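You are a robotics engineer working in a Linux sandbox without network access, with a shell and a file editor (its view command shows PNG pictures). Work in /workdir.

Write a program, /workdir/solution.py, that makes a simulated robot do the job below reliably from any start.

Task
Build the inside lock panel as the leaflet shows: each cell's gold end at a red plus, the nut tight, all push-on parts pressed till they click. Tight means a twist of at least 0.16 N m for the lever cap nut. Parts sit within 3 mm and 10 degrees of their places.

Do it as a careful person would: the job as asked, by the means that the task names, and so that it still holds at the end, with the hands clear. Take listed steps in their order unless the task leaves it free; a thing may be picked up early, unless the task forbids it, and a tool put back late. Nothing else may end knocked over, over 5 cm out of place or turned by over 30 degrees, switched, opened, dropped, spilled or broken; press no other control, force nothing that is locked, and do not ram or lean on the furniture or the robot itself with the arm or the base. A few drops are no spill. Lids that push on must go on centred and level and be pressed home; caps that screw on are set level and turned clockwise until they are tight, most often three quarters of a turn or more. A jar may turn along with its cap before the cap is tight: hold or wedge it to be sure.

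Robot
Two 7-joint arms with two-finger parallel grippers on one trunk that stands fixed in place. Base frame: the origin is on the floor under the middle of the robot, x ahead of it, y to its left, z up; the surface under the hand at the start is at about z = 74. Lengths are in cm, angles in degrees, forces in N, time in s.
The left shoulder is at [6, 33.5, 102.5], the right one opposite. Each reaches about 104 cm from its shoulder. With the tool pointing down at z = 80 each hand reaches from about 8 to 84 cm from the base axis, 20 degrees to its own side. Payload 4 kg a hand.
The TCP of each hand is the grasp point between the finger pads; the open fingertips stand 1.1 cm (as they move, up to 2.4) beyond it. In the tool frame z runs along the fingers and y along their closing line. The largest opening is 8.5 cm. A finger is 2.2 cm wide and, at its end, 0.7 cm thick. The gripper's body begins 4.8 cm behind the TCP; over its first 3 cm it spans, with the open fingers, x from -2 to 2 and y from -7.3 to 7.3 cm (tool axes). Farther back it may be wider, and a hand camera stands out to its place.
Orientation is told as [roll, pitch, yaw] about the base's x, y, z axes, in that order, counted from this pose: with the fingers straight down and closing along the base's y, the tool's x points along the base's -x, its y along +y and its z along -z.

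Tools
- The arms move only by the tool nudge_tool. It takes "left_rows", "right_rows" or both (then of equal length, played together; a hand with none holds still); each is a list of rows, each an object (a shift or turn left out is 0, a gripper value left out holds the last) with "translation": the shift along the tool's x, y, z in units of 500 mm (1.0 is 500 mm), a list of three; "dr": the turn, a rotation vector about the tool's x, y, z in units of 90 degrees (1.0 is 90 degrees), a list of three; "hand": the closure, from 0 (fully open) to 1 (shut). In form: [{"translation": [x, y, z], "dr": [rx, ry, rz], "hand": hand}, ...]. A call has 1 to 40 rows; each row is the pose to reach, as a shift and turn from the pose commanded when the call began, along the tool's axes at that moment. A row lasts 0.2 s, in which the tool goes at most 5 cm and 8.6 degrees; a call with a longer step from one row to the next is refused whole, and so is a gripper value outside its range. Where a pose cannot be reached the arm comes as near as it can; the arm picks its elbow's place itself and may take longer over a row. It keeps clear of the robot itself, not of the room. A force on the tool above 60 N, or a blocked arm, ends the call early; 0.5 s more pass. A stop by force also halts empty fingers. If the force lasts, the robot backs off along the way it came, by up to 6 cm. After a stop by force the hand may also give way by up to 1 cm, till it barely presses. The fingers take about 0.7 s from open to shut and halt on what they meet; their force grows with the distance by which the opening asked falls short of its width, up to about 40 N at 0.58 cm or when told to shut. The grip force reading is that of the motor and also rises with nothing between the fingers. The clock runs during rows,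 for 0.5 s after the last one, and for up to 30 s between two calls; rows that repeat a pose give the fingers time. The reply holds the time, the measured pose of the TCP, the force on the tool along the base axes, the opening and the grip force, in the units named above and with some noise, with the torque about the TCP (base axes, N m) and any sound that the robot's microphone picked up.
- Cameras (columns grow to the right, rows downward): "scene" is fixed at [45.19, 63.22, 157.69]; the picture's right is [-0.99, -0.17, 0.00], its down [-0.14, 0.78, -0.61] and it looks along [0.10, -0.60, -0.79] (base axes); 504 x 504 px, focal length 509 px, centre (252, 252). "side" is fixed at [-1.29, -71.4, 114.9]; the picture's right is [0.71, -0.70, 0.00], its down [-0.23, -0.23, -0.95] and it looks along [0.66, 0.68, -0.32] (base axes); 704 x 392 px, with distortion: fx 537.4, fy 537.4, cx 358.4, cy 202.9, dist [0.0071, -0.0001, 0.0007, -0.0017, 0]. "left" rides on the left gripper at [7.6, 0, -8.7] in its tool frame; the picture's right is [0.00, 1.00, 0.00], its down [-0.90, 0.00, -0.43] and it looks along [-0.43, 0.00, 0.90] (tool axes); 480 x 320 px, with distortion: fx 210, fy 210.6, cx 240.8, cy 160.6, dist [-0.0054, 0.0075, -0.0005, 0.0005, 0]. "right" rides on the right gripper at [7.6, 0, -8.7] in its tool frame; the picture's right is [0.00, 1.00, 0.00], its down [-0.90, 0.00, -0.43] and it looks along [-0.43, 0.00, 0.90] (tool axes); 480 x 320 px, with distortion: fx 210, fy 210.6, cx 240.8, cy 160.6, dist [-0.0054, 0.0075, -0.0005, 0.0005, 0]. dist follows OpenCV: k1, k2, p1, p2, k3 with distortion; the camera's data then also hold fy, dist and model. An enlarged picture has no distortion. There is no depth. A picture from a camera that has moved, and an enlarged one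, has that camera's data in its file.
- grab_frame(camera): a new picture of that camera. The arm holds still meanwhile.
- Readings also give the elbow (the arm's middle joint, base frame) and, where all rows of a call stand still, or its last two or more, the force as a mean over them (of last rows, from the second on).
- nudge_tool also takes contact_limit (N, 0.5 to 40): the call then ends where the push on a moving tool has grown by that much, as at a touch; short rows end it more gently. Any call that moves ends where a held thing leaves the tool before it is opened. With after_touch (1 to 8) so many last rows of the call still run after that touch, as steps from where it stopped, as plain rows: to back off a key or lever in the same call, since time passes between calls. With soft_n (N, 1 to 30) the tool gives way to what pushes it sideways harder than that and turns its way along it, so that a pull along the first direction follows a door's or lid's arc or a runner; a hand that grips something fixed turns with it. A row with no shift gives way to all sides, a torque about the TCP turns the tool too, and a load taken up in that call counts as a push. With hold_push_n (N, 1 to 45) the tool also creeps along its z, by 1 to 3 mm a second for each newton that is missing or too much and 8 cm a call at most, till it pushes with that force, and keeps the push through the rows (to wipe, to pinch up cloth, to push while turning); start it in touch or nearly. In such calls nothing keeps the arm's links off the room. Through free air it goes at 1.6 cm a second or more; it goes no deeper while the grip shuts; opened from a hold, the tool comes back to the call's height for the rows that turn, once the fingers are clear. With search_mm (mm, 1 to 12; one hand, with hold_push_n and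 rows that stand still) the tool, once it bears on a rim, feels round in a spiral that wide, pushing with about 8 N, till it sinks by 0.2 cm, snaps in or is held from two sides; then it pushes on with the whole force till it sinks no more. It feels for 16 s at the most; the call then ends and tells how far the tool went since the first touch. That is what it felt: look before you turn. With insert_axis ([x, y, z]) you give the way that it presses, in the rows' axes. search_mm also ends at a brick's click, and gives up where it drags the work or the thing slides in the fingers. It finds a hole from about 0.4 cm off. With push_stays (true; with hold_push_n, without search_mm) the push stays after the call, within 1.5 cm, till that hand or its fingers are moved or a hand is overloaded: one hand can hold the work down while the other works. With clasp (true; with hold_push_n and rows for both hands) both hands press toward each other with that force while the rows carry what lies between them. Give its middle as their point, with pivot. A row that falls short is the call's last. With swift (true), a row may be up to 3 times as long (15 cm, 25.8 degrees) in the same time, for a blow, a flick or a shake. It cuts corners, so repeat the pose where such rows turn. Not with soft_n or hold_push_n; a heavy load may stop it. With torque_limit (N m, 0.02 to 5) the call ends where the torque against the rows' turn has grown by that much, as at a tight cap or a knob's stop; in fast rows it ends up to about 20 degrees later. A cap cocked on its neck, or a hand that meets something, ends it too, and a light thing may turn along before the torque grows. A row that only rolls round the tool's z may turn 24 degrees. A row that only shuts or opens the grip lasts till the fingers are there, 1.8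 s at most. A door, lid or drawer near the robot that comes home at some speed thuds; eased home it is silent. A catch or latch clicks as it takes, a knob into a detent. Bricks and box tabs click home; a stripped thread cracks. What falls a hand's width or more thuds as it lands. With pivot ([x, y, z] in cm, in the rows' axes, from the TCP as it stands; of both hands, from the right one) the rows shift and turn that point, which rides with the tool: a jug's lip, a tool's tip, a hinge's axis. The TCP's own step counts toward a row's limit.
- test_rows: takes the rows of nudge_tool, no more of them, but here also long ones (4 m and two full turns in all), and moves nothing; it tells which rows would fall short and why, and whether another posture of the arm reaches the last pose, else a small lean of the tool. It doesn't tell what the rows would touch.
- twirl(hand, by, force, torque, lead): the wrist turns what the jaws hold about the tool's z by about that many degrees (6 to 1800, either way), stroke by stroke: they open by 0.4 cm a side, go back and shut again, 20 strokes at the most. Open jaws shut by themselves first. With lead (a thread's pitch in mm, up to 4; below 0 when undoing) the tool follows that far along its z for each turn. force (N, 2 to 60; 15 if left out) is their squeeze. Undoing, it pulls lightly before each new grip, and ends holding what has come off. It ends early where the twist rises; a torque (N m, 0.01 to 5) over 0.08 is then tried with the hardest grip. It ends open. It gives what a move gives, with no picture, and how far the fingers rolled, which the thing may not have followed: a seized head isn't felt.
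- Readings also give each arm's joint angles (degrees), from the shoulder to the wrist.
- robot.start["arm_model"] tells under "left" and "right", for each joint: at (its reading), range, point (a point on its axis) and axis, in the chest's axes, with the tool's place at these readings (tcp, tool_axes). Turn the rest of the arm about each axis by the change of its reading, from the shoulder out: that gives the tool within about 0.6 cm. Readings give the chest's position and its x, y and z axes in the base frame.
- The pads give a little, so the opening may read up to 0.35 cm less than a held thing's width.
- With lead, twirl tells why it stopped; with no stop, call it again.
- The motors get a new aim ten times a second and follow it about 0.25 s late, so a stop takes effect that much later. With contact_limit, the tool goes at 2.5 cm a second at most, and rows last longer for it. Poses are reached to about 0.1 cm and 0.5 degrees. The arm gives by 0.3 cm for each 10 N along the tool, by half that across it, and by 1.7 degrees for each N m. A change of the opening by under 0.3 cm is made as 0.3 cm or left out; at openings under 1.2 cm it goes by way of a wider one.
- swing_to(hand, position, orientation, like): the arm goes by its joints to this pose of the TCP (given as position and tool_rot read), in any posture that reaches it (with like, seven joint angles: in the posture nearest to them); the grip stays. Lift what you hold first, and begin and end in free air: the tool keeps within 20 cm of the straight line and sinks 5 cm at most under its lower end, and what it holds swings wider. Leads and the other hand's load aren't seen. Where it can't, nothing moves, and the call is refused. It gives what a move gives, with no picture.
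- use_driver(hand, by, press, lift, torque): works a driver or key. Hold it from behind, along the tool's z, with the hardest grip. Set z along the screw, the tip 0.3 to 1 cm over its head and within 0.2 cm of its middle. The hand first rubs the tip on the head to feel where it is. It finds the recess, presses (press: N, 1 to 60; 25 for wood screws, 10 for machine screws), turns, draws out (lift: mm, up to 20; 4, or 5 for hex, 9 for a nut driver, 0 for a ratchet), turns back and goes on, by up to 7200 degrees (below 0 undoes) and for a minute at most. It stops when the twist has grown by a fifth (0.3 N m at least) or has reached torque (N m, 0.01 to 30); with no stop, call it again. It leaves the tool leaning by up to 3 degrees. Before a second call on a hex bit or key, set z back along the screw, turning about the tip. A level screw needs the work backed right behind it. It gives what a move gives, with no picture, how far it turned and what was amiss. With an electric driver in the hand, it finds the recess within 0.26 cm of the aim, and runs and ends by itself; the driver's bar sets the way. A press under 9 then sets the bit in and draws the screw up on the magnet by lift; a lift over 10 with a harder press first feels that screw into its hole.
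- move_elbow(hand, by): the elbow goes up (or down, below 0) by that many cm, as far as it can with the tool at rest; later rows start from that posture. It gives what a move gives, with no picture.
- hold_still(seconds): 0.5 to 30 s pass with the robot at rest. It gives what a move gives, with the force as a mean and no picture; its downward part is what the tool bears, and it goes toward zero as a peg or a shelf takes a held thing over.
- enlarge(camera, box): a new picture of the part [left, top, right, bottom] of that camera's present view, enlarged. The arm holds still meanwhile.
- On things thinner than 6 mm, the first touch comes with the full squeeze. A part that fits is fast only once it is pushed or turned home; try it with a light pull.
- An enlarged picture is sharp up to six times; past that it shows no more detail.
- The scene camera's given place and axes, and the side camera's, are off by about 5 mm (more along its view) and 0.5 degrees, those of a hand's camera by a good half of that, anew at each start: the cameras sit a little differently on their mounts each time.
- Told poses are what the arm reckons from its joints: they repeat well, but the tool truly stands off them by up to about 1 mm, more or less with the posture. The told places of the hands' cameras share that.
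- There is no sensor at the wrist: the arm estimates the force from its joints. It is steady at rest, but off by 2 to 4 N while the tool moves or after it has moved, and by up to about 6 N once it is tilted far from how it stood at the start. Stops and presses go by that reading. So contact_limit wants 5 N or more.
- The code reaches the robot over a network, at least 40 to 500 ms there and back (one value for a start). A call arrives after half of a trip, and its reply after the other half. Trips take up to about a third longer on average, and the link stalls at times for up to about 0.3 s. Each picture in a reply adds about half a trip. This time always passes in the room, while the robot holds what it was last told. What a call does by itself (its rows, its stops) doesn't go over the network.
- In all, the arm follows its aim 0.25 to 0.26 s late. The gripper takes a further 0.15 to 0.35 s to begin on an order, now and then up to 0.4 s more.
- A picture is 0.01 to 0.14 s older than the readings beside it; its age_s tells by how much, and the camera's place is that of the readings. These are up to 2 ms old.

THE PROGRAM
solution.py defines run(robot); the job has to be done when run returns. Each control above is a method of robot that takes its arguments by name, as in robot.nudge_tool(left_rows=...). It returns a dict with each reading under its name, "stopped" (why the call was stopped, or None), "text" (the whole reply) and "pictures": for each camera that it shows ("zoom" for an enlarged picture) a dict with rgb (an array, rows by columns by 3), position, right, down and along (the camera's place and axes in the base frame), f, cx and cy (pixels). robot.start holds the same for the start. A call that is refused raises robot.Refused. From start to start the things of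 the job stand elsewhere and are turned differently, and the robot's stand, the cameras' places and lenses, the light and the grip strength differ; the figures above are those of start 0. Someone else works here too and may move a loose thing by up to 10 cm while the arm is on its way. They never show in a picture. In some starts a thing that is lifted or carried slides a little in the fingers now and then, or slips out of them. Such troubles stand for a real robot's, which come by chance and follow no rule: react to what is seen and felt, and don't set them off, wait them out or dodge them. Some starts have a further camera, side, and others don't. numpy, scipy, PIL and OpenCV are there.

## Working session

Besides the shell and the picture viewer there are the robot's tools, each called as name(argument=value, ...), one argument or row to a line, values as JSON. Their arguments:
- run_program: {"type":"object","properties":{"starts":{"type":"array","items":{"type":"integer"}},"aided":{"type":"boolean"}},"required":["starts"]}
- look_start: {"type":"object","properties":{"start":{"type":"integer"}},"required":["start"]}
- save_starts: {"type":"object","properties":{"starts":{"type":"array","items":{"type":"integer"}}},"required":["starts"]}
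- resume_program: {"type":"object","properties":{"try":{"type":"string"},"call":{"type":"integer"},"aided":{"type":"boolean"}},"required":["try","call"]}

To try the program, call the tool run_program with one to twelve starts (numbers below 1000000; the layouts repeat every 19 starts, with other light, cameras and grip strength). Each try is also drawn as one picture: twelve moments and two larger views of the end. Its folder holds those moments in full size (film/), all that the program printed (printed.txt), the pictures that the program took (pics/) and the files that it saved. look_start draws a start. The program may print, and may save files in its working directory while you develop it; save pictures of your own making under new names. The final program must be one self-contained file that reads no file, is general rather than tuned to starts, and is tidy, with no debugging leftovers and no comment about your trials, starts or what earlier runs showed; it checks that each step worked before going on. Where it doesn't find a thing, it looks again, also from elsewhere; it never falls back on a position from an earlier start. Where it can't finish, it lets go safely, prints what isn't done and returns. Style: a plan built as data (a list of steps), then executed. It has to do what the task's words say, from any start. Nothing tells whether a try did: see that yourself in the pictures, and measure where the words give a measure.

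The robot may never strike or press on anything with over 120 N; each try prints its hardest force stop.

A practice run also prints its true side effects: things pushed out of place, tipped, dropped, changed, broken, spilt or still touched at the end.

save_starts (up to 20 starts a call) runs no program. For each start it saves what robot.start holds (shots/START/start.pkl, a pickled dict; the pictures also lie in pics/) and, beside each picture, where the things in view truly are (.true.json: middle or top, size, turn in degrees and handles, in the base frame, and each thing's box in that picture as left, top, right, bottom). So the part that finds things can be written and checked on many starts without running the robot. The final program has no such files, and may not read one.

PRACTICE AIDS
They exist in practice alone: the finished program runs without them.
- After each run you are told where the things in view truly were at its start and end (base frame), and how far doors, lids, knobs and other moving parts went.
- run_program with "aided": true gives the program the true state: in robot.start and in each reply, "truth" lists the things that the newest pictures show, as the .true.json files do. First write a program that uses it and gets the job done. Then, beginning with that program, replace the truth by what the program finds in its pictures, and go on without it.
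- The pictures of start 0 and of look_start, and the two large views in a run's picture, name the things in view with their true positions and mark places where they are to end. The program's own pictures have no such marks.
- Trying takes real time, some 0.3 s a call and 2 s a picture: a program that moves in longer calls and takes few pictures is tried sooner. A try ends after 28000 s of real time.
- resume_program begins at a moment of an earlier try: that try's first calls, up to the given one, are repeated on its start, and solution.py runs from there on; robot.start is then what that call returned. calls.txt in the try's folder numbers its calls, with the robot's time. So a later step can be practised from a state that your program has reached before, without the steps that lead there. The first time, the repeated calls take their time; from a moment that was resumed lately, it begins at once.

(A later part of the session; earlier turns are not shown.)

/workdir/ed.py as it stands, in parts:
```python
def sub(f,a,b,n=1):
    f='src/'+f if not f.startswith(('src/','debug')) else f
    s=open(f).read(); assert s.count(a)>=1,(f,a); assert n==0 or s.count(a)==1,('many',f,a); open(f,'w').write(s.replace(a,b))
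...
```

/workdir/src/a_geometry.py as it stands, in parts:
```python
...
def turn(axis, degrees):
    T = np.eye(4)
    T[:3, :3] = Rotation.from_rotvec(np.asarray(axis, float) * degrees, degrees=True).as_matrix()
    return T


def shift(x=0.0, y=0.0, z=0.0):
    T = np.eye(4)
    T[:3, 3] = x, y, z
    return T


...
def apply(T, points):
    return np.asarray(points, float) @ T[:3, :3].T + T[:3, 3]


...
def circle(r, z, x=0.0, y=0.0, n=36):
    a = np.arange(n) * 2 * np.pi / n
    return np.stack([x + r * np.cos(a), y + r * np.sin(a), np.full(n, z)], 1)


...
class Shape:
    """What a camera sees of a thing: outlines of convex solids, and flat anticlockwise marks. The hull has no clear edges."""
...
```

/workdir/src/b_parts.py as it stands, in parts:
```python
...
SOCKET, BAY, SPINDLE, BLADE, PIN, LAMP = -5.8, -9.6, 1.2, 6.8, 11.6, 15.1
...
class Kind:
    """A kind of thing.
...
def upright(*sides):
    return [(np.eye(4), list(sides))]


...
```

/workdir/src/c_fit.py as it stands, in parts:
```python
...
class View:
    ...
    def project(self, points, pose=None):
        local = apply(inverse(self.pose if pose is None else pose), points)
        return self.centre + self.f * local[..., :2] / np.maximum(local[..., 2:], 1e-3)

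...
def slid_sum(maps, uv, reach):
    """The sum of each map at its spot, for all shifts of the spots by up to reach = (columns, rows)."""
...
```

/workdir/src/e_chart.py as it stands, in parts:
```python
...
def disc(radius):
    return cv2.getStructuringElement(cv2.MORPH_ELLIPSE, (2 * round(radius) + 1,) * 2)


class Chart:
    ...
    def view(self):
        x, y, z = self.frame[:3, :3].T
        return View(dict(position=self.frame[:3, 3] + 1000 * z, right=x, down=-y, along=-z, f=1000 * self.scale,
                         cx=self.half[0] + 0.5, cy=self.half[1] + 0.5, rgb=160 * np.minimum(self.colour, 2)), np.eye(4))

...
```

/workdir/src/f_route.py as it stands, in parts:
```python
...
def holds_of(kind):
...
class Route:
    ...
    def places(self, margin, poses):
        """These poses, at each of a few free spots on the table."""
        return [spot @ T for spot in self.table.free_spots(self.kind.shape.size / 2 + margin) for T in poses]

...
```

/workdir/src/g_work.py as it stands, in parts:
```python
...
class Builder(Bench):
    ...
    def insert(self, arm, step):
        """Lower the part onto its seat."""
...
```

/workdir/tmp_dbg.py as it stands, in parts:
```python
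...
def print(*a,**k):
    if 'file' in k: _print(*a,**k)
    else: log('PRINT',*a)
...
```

```bash
cd /workdir && sed -n 1210,1580p solution.py
```

```text
        """Move the hand for a second view, along this way if it can; tells whether it has."""
        asides = [shift(*step) @ arm.pose for step in (9 * way, -9 * way, 8 * X, -8 * X, 8 * Y, -8 * Y)]
        aside = next((P for P in asides if arm.ease(P) > 0 and self.table.clears(hand_points(arm.opening), [P])), None)
        return aside is not None and not arm.move(aside)

    def examine(self, kinds, spot):
        """Which of these kinds lies at the spot and in what pose, from two close views; None if none does."""
        arm = self.nearer_arm(spot)
        if not self.hover(arm, spot, 24):
            return None
        margin = kinds[0].shape.size / 2 + 3.5
        views = [arm.look(spot, margin)]
        self.table.add(views[0], fresh=True)
        found = [(kind, T) for kind in kinds for T, share in [recognise(kind, views[0], spot)] if share >= kind.sure]
        if not found:
            return None
        kind, T = found[0]
        if self.step_aside(arm, turn(Z, heading(T[:3, 0]) + 90)[:3, 0]):
            views.append(arm.look(apply(T, kind.shape.middle), margin))
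            found = [(kind, P) for kind, T in found for P, share in [triangulate(kind, T, views)] if share > 0.8 * kind.sure]
        return likeliest(found, views, kinds[0])

    def overview(self, arm):
        """A chart of the top of the panel, which this arm always takes from the same place."""
        chart = Chart(self.panel @ shift(z=3.5 - CHART_HEIGHT), (5, 17), 8)
        if self.hover(arm, apply(self.panel, 3.5 * Z), 30, (180, 165, 195, 0)):
            chart.add(arm.look(apply(self.panel, rectangle(6, 19, 3.5))))
        return chart

    def find_on_panel(self, part, arm, earlier):
        """How and where a part lies that has come onto the panel since the earlier overview; None if it hasn't."""
        spot, eye = self.overview(arm).newcomer(earlier, part.shape.size), apply(arm.pose, EYE)
        if spot is None or not self.hover(arm, spot, 22, (180, 165, 195, 0)):
            return None
        margin = part.shape.size / 2 + 3.5
        views = [arm.look(spot, margin)]
        if not self.step_aside(arm, turn(Z, 45)[:3, 0]):
            return None
        views.append(arm.look(spot, margin))
        found = [(kind, *locate(kind, spot, eye, views, self.table)) for kind in [part] + part.fallen]
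        return likeliest([(kind, T) for kind, T, share in found if share > 0.4], views, part)

    def find(self, part):
        """How and where a loose part lies. Where it has newly turned up, it may have fallen over."""
        table = self.table
        for survey in (False, True):
            for arm in self.arms if survey else ():
                self.survey(arm)
            untried = table.open.copy()
            for _ in range(4):
                news = table.news()
                matches = [(*table.best_match(part, untried * (0.6 + news)), part)]
                if news.max() > 0.5:
                    matches += [(*table.best_match(kind, untried * 1.6 * news), kind) for kind in part.fallen]
                _, T, kind = max(matches, key=lambda match: match[0])
                spot = np.array([*apply(T, kind.shape.middle)[:2], table.level])
                found = self.examine([part] + part.fallen if table.at(news, spot) > 0.5 else [part], spot)
                if found:
                    table.others &= ~table.footprint(found[0].shape, found[1], 1.0)
                    return found
                untried &= ~table.near(spot, 1.5)
                self.look_round(spot)
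        raise Trouble(f"the {part.name} was not found")


# ---------------------------------------------------------------- handling parts

NUT_TORQUE = 0.3


class Builder(Bench):
    def __init__(self, robot):
        super().__init__(robot)
        self.fitted, self.busy = [], None

    def confirm(self, arm, kind, T):
        """The pose of the part under the hand, which must still be there."""
        T, share = measure(kind, T, arm.look(apply(T, kind.shape.corners), 1.2))
        if share < (0.55 if self.table.on_panel(kind, T) else 0.75) * kind.sure:
            raise Trouble(f"the {kind.name} is not where it was seen")
        return T

    def grasp(self, arm, hold, kind, T):
        arm.grip(hold.opening)
        self.travel(arm, shift(z=7) @ T @ hold.tool)
        T = self.confirm(arm, kind, T)
        arm.settle(shift(z=LOOSE_HEIGHT) @ T @ hold.tool)
        arm.move(T @ hold.tool, 0.4, contact_limit=7)
        T = self.confirm(arm, kind, T)
        if distance(arm.pose, T @ hold.tool) > (0.35 if hold.fits else 0.6):
            raise Trouble(f"the fingers did not get round the {kind.name}")
        arm.grip(0)
        if abs(arm.opening - hold.width) > 0.25:
            raise Trouble(f"the fingers did not close on the {kind.name}")
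        seen, meant = inverse(arm.pose) @ T, inverse(hold.tool)
        x, _, z = apply(seen, kind.shape.middle) - apply(meant, kind.shape.middle)
        arm.load = Load(kind, hold, shift(x, 0, z) @ meant)
        self.table.erase(kind, T)

    def feel_load(self, arm):
        if abs(arm.opening - arm.load.hold.width) > 0.3:
            raise Trouble(f"the {arm.load.kind.name} has slipped from the fingers")

    def inspect(self, arm):
        """Measure how the part sits in the fingers."""
        self.feel_load(arm)
        load = arm.load
        kind, T = load.kind, arm.pose @ load.pose
        view = arm.look(apply(T, kind.shape.corners), 0.8)
        pads = arm.pose @ shift(z=tip_length(arm.opening) - 0.4)
        seeds = search(kind.shape, [T], view, 0.5, pads[:3, :2].T)
        T = refine(kind.shape, T, [view], (0.3, 0.3, 0.05, 0.5, 2, 3 if kind.period else 0), pads, seeds)
        if agreement(kind.shape, T, [view]) < 0.7 * kind.sure:
            raise Trouble(f"the {kind.name} has shifted in the fingers")
        load.pose = inverse(arm.pose) @ T

    def release(self, arm, room):
        arm.grip(arm.load.hold.width + room)
        arm.load = None

    def set_down(self, arm, T):
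        """Leave the part in this pose on the table."""
        self.travel(arm, shift(z=3) @ T @ inverse(arm.load.pose))
        self.inspect(arm)
        goal = T @ inverse(arm.load.pose)
        arm.settle(shift(z=0.8) @ goal)
        arm.move(shift(z=-0.05) @ goal, 0.12, contact_limit=6)
        self.release(arm, 1.1)
        arm.move(shift(z=5) @ arm.pose, 1.0)

    def align(self, arm, step):
        """Measure the shell by the marks round a seat, as it has some play on its board."""
        marks = panel_shape(self.polarity).marks + [BAY_LEDGE]
        marks += [apply(done.seat, mark) for done in self.fitted for mark in done.kind.shape.marks]
        x, y, _ = step.seat[:3, 3]
        view = arm.look(apply(self.shell, rectangle(3, 9.5, 3.5, x, y)), 0.3)
        view.blockers += [(self.shell @ done.seat, *np.subtract(done.kind.shape.box, 0.05 * Z)) for done in self.fitted]
        view.blockers.append((arm.pose @ arm.load.pose, *np.add(step.kind.shape.box, [[-0.1], [0.1]])))
        self.shell = refine(Shape(marks=marks), self.shell, [view], (0.1, 0.1, 0, 0, 0, 0.15), self.shell @ shift(x, y))

    def insert(self, arm, step):
        """Lower the part onto its seat."""
        self.travel(arm, shift(z=step.clear + 2.5) @ self.panel @ step.seat @ inverse(arm.load.pose))
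        for attempt in range(3):
            self.inspect(arm)
            self.align(arm, step)
            goal = self.shell @ step.seat @ inverse(arm.load.pose)
            arm.move(shift(z=step.clear) @ goal, 0.8, contact_limit=8)
            if arm.pose[2, 3] - goal[2, 3] < step.clear + 0.3:
                arm.settle(shift(z=step.clear) @ goal)
                arm.move(shift(z=step.rides - 0.1) @ goal, 0.15, contact_limit=6)
            if arm.pose[2, 3] - goal[2, 3] > step.rides + 0.25 or (step.finish == "screw" and attempt):
                arm.push(10, search_mm=3)
            self.feel_load(arm)
            on = arm.pose[2, 3] - goal[2, 3] < step.rides + 0.25 or self.link.clicked
            if on and step.finish != "screw":
                return
            if on:
                arm.push(5)
                arm.move(about((arm.pose @ arm.load.pose)[:3, 3], turn(Z, -50)) @ arm.pose)
            if self.holds_fast(arm):
                return
            arm.move(shift(z=goal[2, 3] + step.clear + 2.5 - arm.pose[2, 3]) @ arm.pose, 0.8)
        raise Trouble(f"the {step.kind.name} does not go onto its seat")

    def holds_fast(self, arm):
        """Whether the held part stays on its seat against a light pull. If not, it is left just off the seat."""
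        low = arm.pose[2, 3]
        for _ in range(14):
            arm.move(shift(z=0.15) @ arm.pose)
            if arm.reading("force")[2] < -5:
                arm.push(3)
                return True
            if arm.pose[2, 3] - low > 0.6:
                break
        return False

    def touch(self, arm, step):
        """Set the shut fingertips on the part; gives the pose that they have when it is home."""
        top = apply(self.shell @ step.seat, (0, 0, step.kind.shape.box[1][2]))
        home = tool_pose(top + tip_length(0) * Z, arm.yaw)
        arm.move(shift(z=step.rides + 1.2) @ home, 0.8)
        arm.grip(0)
        arm.settle(shift(z=step.rides + 0.8) @ home)
        arm.move(shift(z=-0.4) @ home, 0.15, contact_limit=6)
        return home

    def press(self, arm, step):
        """Press the part home with the fingertips, harder step by step."""
        home = self.touch(arm, step)
        for _ in range(20):
            arm.move(shift(z=-0.17) @ arm.pose, 0.1)
            force, height = arm.reading("force")[2], arm.pose[2, 3] - home[2, 3]
            if force > (18 if self.link.clicked else 28 if step.finish == "push" and height < 0.1 else 49):
                break
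        arm.move(shift(z=5) @ arm.pose, 1.0)
        if abs(height) > 0.25 or (step.finish == "click" and not self.link.clicked):
            raise Trouble(f"the {step.kind.name} did not go home")

    def screw(self, arm, step):
        """Turn the nut on till a second try at the full twist hardly moves it, and feel that it is down."""
        self.release(arm, step.room)
        middle = apply(self.shell @ step.seat, (0, 0, 0.55 + tip_length(NUT.grip[0])))
        for _ in range(7):
            arm.move(tool_pose(middle, arm.yaw), 0.2, contact_limit=8)
            reply = self.link.call("twirl", hand=arm.name, by=900, force=20, lead=1.0, torque=NUT_TORQUE)
            tight = "torque asked" in (reply["stopped"] or "") and abs(reply["fingers rolled"]) < 25
            if tight or arm.opening < NUT.grip[0] - 0.5:
                break
        home = self.touch(arm, step)
        height = arm.pose[2, 3] - home[2, 3]
        arm.move(shift(z=4) @ arm.pose, 1.0)
        if not tight or abs(height) > 0.3:
            raise Trouble("the nut did not come tight")

    def on_seat(self, step, kind, T):
        """Whether a thing is this step's part, lying the right way round on its seat."""
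        seat = self.shell @ step.seat
        x, y, z = (T - seat)[:3, 3]
        lined_up = any(angle(P[:3, 0], seat[:3, 0]) < 25 for P in kind.twins(T))
        return kind is step.kind and lined_up and np.hypot(x, y) < 0.7 and abs(z) < 1.5

    def fetch(self, step, kind, T, failed):
        """Get the part into a hand that can fit it, standing it up first if it has fallen over; gives that arm."""
        for _ in range(10):
            arm, hold, T, goal, last = Route(self.table, self.arms, kind, T, failed).first_leg(self.panel @ step.seat)
            self.busy = arm
            self.grasp(arm, hold, kind, T)
            if self.on_seat(step, kind, T) and self.holds_fast(arm):
                arm.load.fast = True
                return arm
            arm.move(shift(z=3) @ arm.pose, 1.0)
            self.inspect(arm)
            if last and kind is step.kind:
                return arm
            self.set_down(arm, goal)
            T = goal
            if last:
                self.recover(failed)
                kind, T = self.find(step.kind)
                if kind is not step.kind and T[:2, 2] @ goal[:2, 2] < -0.5:  # Its two ends look much alike.
                    T = about(apply(T, kind.shape.middle), turn(Z, 180)) @ T
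        raise Trouble(f"no way was found to take the {step.kind.name} to its seat")

    def finish(self, arm, step):
        if step.finish == "screw":
            return self.screw(arm, step)
        if step.finish != "push":
            arm.push(12 if step.finish == "click" else 8)
        self.release(arm, step.room)
        if step.finish == "lay":
            arm.move(shift(z=5) @ arm.pose, 1.0)
        else:
            self.press(arm, step)

    def let_go(self, arm, failed):
        """Put down what the hand still holds, and lift it clear; gives the place that it was at."""
        if arm.load:
            arm.grip(0)
        if arm.load and arm.opening > 0.3 and not arm.load.fast:
            kind, hold = arm.load.kind, arm.load.hold
            goal = Route(self.table, [arm], kind, arm.pose @ arm.load.pose, failed).way_down(arm, hold) @ hold.tool
            self.travel(arm, shift(z=4) @ goal)
            arm.move(shift(z=-0.1) @ goal, 0.2, contact_limit=6)
        arm.load = None
        arm.grip(min(arm.opening + 1.0, FULL_OPENING))
        place = arm.pose[:3, 3]
        arm.move(arm.raised(arm.pose, place[2] + 5), 1.0)
        return place

    def recover(self, failed):
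        """Free the hand that was at work, and look at the place where it left the part."""
        if self.busy:
            place = self.let_go(self.busy, failed)
            self.busy = None
            self.look_round(place)

    def attempt(self, step, kind, T, failed):
        """Fit the part from where it lies. A cell that has fallen into its slot lies too low to grip, and is only pressed."""
        if kind is CELL and self.on_seat(step, kind, T):
            poses = [(arm, self.shell @ step.seat @ hold.tool) for arm in self.arms for hold in holds_of(kind) if hold.fits]
            arm, pose = max(poses, key=lambda option: option[0].ease(option[1]))
            self.travel(arm, shift(z=5) @ pose)
            return self.press(arm, step)
        arm = self.fetch(step, kind, T, failed)
        if not arm.load.fast:
            self.link.clicked = False
            self.insert(arm, step)
        self.finish(arm, step)

    def fit(self, step):
        """Carry out one step of the plan, and after a mishap look for the part and try again."""
        failed = []
        self.table.others = self.table.things()
        witness = self.aim[0]
        before = self.overview(witness)
        for _ in range(9):
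            try:
                self.recover(failed)
                dropped = self.find_on_panel(step.kind, witness, before) if failed else None
                self.attempt(step, *(dropped or self.find(step.kind)), failed)
                self.fitted.append(step)
                self.table.build_up(step.kind.shape, self.shell @ step.seat)
                self.busy = None
                return
            except Trouble as trouble:
                print(f"Trouble: {trouble}.")
                failed.append(self.aim)
        raise Trouble(f"the {step.kind.name} could not be fitted")

    def withdraw(self):
        """Put down whatever is still held, and take both hands away."""
        for arm in sorted(self.arms, key=lambda arm: arm is not self.busy):
            try:
                if arm is self.busy:
                    self.let_go(arm, [self.aim])
                self.cross(arm, arm.rest)
            except Trouble as trouble:
                print(f"The {arm.name} hand stays where it is, as {trouble}.")


# ---------------------------------------------------------------- the plan

@dataclass(eq=False)
class Step:
    """Fitting one part.

    seat: where it ends, in the panel's frame.
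    clear: the height over the seat down to which it touches nothing.
    rides: the height over the seat at which it first comes to rest.
    finish: "lay" it on, "push" it home, press it till it gives a "click", or "screw" it tight.
    room: by how much the fingers may open there.
    """
    kind: Kind
    seat: np.ndarray
    clear: float
    rides: float
    finish: str
    room: float = 1.0


def make_plan(polarity):
    """The leaflet's steps in their order."""
    cells = [Step(CELL, shift(0, y, 2.58) @ turn(Z, 90 - 90 * side), 1.7, 0.95, "push", 0.4) for y, side in zip(SLOTS, polarity)]
    return [
        Step(MODULE, shift(0, SOCKET, 1.33), 1.5, 0.5, "click", 0.6),
        *cells,
        Step(COVER, shift(0, BAY, 3.2), 1.3, 0.15, "click"),
        Step(LARGE_RING, shift(0, SPINDLE, 3.5), 1.6, 0.0, "lay"),
        Step(MEDIUM_RING, shift(0, BLADE, 3.5), 1.8, 0.0, "lay"),
        Step(SMALL_RING, shift(0, PIN, 3.5), 1.8, 0.0, "lay"),
        Step(LENS, shift(0, LAMP, 3.5), 1.1, 0.1, "click"),
        Step(BUTTON, shift(0, PIN, 4.3), 1.2, 0.1, "click"),
        Step(TURN_PIECE, shift(0, BLADE, 4.3), 1.2, 0.15, "click"),
        Step(LEVER, shift(0, SPINDLE, 4.3), 4.2, 0.05, "lay"),
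        Step(NUT, shift(0, SPINDLE, 6.7), 1.9, 0.62, "screw"),
    ]


def run(robot):
    builder = Builder(robot)
    try:
        builder.prepare()
        for step in make_plan(builder.polarity):
            builder.fit(step)
    except Trouble as trouble:
        left = make_plan(builder.polarity or [1] * len(SLOTS))[len(builder.fitted):]
        print(f"Stopped, as {trouble}. Not fitted: {', '.join(step.kind.name for step in left)}.")
    builder.withdraw()
```

```bash
cd /workdir && cat mk.sh ed.py && awk 'length>120 {print FILENAME":"FNR": "$0}' src/*.py; cp solution.py /tmp/sol_before_wrap.py
```

```text
cd /workdir
./py - $1 <<'PY'
import glob,sys
parts=[open(f).read().strip('\n') for f in sorted(glob.glob('src/[a-z]_*.py'))+sys.argv[1:]]
open('solution.py','w').write('\n\n\n'.join(parts)+'\n')
PY
def sub(f,a,b,n=1):
    f='src/'+f if not f.startswith(('src/','debug')) else f
    s=open(f).read(); assert s.count(a)>=1,(f,a); assert n==0 or s.count(a)==1,('many',f,a); open(f,'w').write(s.replace(a,b))
def between(f,a,b,new):
    f='src/'+f if not f.startswith(('src/','debug')) else f
    s=open(f).read(); i=s.index(a); j=s.index(b,i) if b else len(s); open(f,'w').write(s[:i]+new+s[j:])
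src/a_geometry.py:111:     return np.array(list(itertools.product(*(np.linspace(a, b, math.ceil((b - a) / step) + 1) for a, b in zip(low, high)))))
src/a_geometry.py:116:     """What a camera sees of a thing: outlines of convex solids, and flat anticlockwise marks. The hull has no clear edges."""
src/b_parts.py:20:                 circle(1.65, 4.3, y=SPINDLE), circle(0.6, 7.6, y=SPINDLE), circle(1.25, 4.3, y=BLADE), circle(0.95, 4.3, y=PIN)]
src/b_parts.py:39:     grip: how it is held for fitting: its width there, the fingertips' height, and the fingers' turn from closing along y.
src/b_parts.py:86: LENS = Kind("lamp lens", Shape([lathe((0.69, 0), (0.69, 1.1), (0.55, 1.3))], [circle(0.55, 1.3), circle(0.34, 0)[::-1]]),
src/b_parts.py:88: BUTTON = Kind("privacy button", Shape([lathe((1.11, 0), (1.11, 1.49), (0.95, 1.6))], [circle(0.51, 1.61), circle(0.3, 0)[::-1]]),
src/b_parts.py:94:     {"other": rectangle(0.3, 0.8, 0.7)}, 180, (0.85, 0.95, 0), upright((0, 2.8), (45, 2.8), (90, 2.8), (135, 2.8)), 0.66)
src/b_parts.py:118:     {"green": lattice((-2, -0.4, 0.6), (-1.2, 0.4, 0.6), 0.4), "gold": lattice((1.2, -0.4, 0.6), (2, 0.4, 0.6), 0.4)}, 360,
src/c_fit.py:162:     """From views of a fixed thing: its pose, how the camera sits off its told place, and how well each view confirms that.
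src/d_arm.py:169:                                   orientation=orientation.tolist(), like=list(map(float, self.posture(goal)[1])))["stopped"]
src/e_chart.py:84:             T = refine(shape, T, views, (0.5, 0.5, 0.6, 10, 10, 6 if kind.period else 0), shift(*apply(T, shape.middle)))
src/e_chart.py:162:         area = cv2.filter2D(changed, -1, disc(0.6 * size * self.scale).astype(np.float32), borderType=cv2.BORDER_CONSTANT)
src/e_chart.py:180:                 score *= 0.1 + slid_sum([clues[colour]] * len(points), view.project(apply(T, points)), self.half) / len(points)
src/e_chart.py:225:         wide = cv2.morphologyEx(cv2.morphologyEx(things, cv2.MORPH_CLOSE, disc(3)), cv2.MORPH_OPEN, disc(4.5 * self.scale))
src/f_route.py:10:     """A way to hold a part: the tool's pose in the part's frame, the width between the fingers, and whether it fits so."""
src/f_route.py:40:         for (across, width, *aside), flip, tilt in itertools.product(sides, (0, 180), np.union1d(tilts, np.negative(tilts))):
src/f_route.py:91:         """The cost of ending with this hold, and where: at the seat, or for a fallen part tipped over at one of the ends."""
src/f_route.py:96:         return min(((self.cost(arm, hold, T) + 2 * drop, T) for T in ends), key=lambda end: end[0], default=(np.inf, None))
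src/f_route.py:101:         ends = [] if self.kind.tipped is None else self.places(3, [turn(Z, yaw) @ self.kind.tipped for yaw in range(0, 360, 30)])
src/g_work.py:138:             found = [(kind, P) for kind, T in found for P, share in [triangulate(kind, T, views)] if share > 0.8 * kind.sure]
src/g_work.py:397:         """Fit the part from where it lies. A cell that has fallen into its slot lies too low to grip, and is only pressed."""
src/g_work.py:399:             poses = [(arm, self.shell @ step.seat @ hold.tool) for arm in self.arms for hold in holds_of(kind) if hold.fits]
src/h_plan.py:25:     cells = [Step(CELL, shift(0, y, 2.58) @ turn(Z, 90 - 90 * side), 1.7, 0.95, "push", 0.4) for y, side in zip(SLOTS, polarity)]
```

```bash
cd /workdir && cat > /tmp/wrap.py <<'EOF'
import sys; sys.path.insert(0,'/workdir')
from ed import *
sub('a_geometry.py','''    return np.array(list(itertools.product(*(np.linspace(a, b, math.ceil((b - a) / step) + 1) for a, b in zip(low, high)))))''',
'''    return np.array(list(itertools.product(
        *(np.linspace(a, b, math.ceil((b - a) / step) + 1) for a, b in zip(low, high)))))''')
sub('a_geometry.py','''    """What a camera sees of a thing: outlines of convex solids, and flat anticlockwise marks. The hull has no clear edges."""''',
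'''    """What a camera sees of a thing: outlines of convex solids, flat anticlockwise marks, and a hull without edges."""''')
sub('b_parts.py','''circle(1.25, 4.3, y=BLADE), circle(0.95, 4.3, y=PIN)]''','''circle(1.25, 4.3, y=BLADE),
                circle(0.95, 4.3, y=PIN)]''')
sub('b_parts.py','''grip: how it is held for fitting: its width there, the fingertips' height, and the fingers' turn from closing along y.''',
'''grip: how it is held for fitting: its width there, the fingertips' height, the fingers' turn from closing along y.''')
sub('b_parts.py','''LENS = Kind("lamp lens", Shape(''','''LENS = Kind("lamp lens",
            Shape(''')
sub('b_parts.py','''BUTTON = Kind("privacy button", Shape(''','''BUTTON = Kind("privacy button",
              Shape(''')
sub('b_parts.py','''180, (0.85, 0.95, 0), upright(''','''180, (0.85, 0.95, 0),
    upright(''')
sub('b_parts.py','''(2, 0.4, 0.6), 0.4)}, 360,
    (1.42,''','''(2, 0.4, 0.6), 0.4)},
    360, (1.42,''')
sub('c_fit.py','''From views of a fixed thing: its pose, how the camera sits off its told place, and how well each view confirms that.''',
'''From views of a fixed thing: its pose, how the camera sits off its told place, and how well each view agrees.''')
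sub('d_arm.py','''orientation=orientation.tolist(), like=''','''orientation=orientation.tolist(),
                                  like=''')
sub('e_chart.py','''(0.5, 0.5, 0.6, 10, 10, 6 if kind.period else 0), shift(''','''(0.5, 0.5, 0.6, 10, 10, 6 if kind.period else 0),
                       shift(''')
sub('e_chart.py','''.astype(np.float32), borderType=''','''.astype(np.float32),
                            borderType=''')
sub('e_chart.py','''slid_sum([clues[colour]] * len(points), view.project(apply(T, points)), self.half) / len(points)''',
'''slid_sum([clues[colour]] * len(points), view.project(apply(T, points)),
                                        self.half) / len(points)''')
sub('e_chart.py','''disc(3)), cv2.MORPH_OPEN, disc(4.5''','''disc(3)),
                                cv2.MORPH_OPEN, disc(4.5''')
sub('f_route.py','''A way to hold a part: the tool's pose in the part's frame, the width between the fingers, and whether it fits so.''',
'''A way to hold a part: the tool's pose in the part's frame, the width held, and whether it can be fitted so.''')
sub('f_route.py','''itertools.product(sides, (0, 180), np.union1d(''','''itertools.product(sides, (0, 180),
                                                                     np.union1d(''')
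sub('f_route.py','''The cost of ending with this hold, and where: at the seat, or for a fallen part tipped over at one of the ends.''',
'''The cost of ending with this hold, and where: at the seat, or, if fallen, tipped over at one of the ends.''')
sub('f_route.py','''for T in ends), key=lambda end: end[0],''','''for T in ends),
                   key=lambda end: end[0],''')
sub('f_route.py','''self.places(3, [turn(Z, yaw) @ self.kind.tipped for''','''self.places(
            3, [turn(Z, yaw) @ self.kind.tipped for''')
sub('g_work.py','''for kind, T in found for P, share in [triangulate''','''for kind, T in found
                     for P, share in [triangulate''')
sub('g_work.py','''Fit the part from where it lies. A cell that has fallen into its slot lies too low to grip, and is only pressed.''',
'''Fit the part from where it lies. A cell that has fallen into its slot is too low to grip, and is pressed.''')
sub('g_work.py','''@ hold.tool) for arm in self.arms for hold in holds_of(kind) if hold.fits]''','''@ hold.tool)
                     for arm in self.arms for hold in holds_of(kind) if hold.fits]''')
sub('h_plan.py','''"push", 0.4) for y, side''','''"push", 0.4)
             for y, side''')
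EOF
./py /tmp/wrap.py && sh mk.sh && awk 'length>120' solution.py && ./py - <<'EOF'
import ast
def norm(p):
    t=ast.parse(open(p).read())
    for n in ast.walk(t):
        if isinstance(n,(ast.FunctionDef,ast.ClassDef,ast.Module)) and n.body and isinstance(n.body[0],ast.Expr) and isinstance(getattr(n.body[0],'value',None),ast.Constant):
            n.body[0].value.value=''
    return ast.dump(t)
print(norm('/tmp/sol_before_wrap.py')==norm('solution.py'))
EOF
cp -r src src_bak_037; cp solution.py /tmp/sol_037.py; md5sum solution.py
```

```text
True
c100ab3ee6e33b197ff859a599f81dbc  solution.py
```

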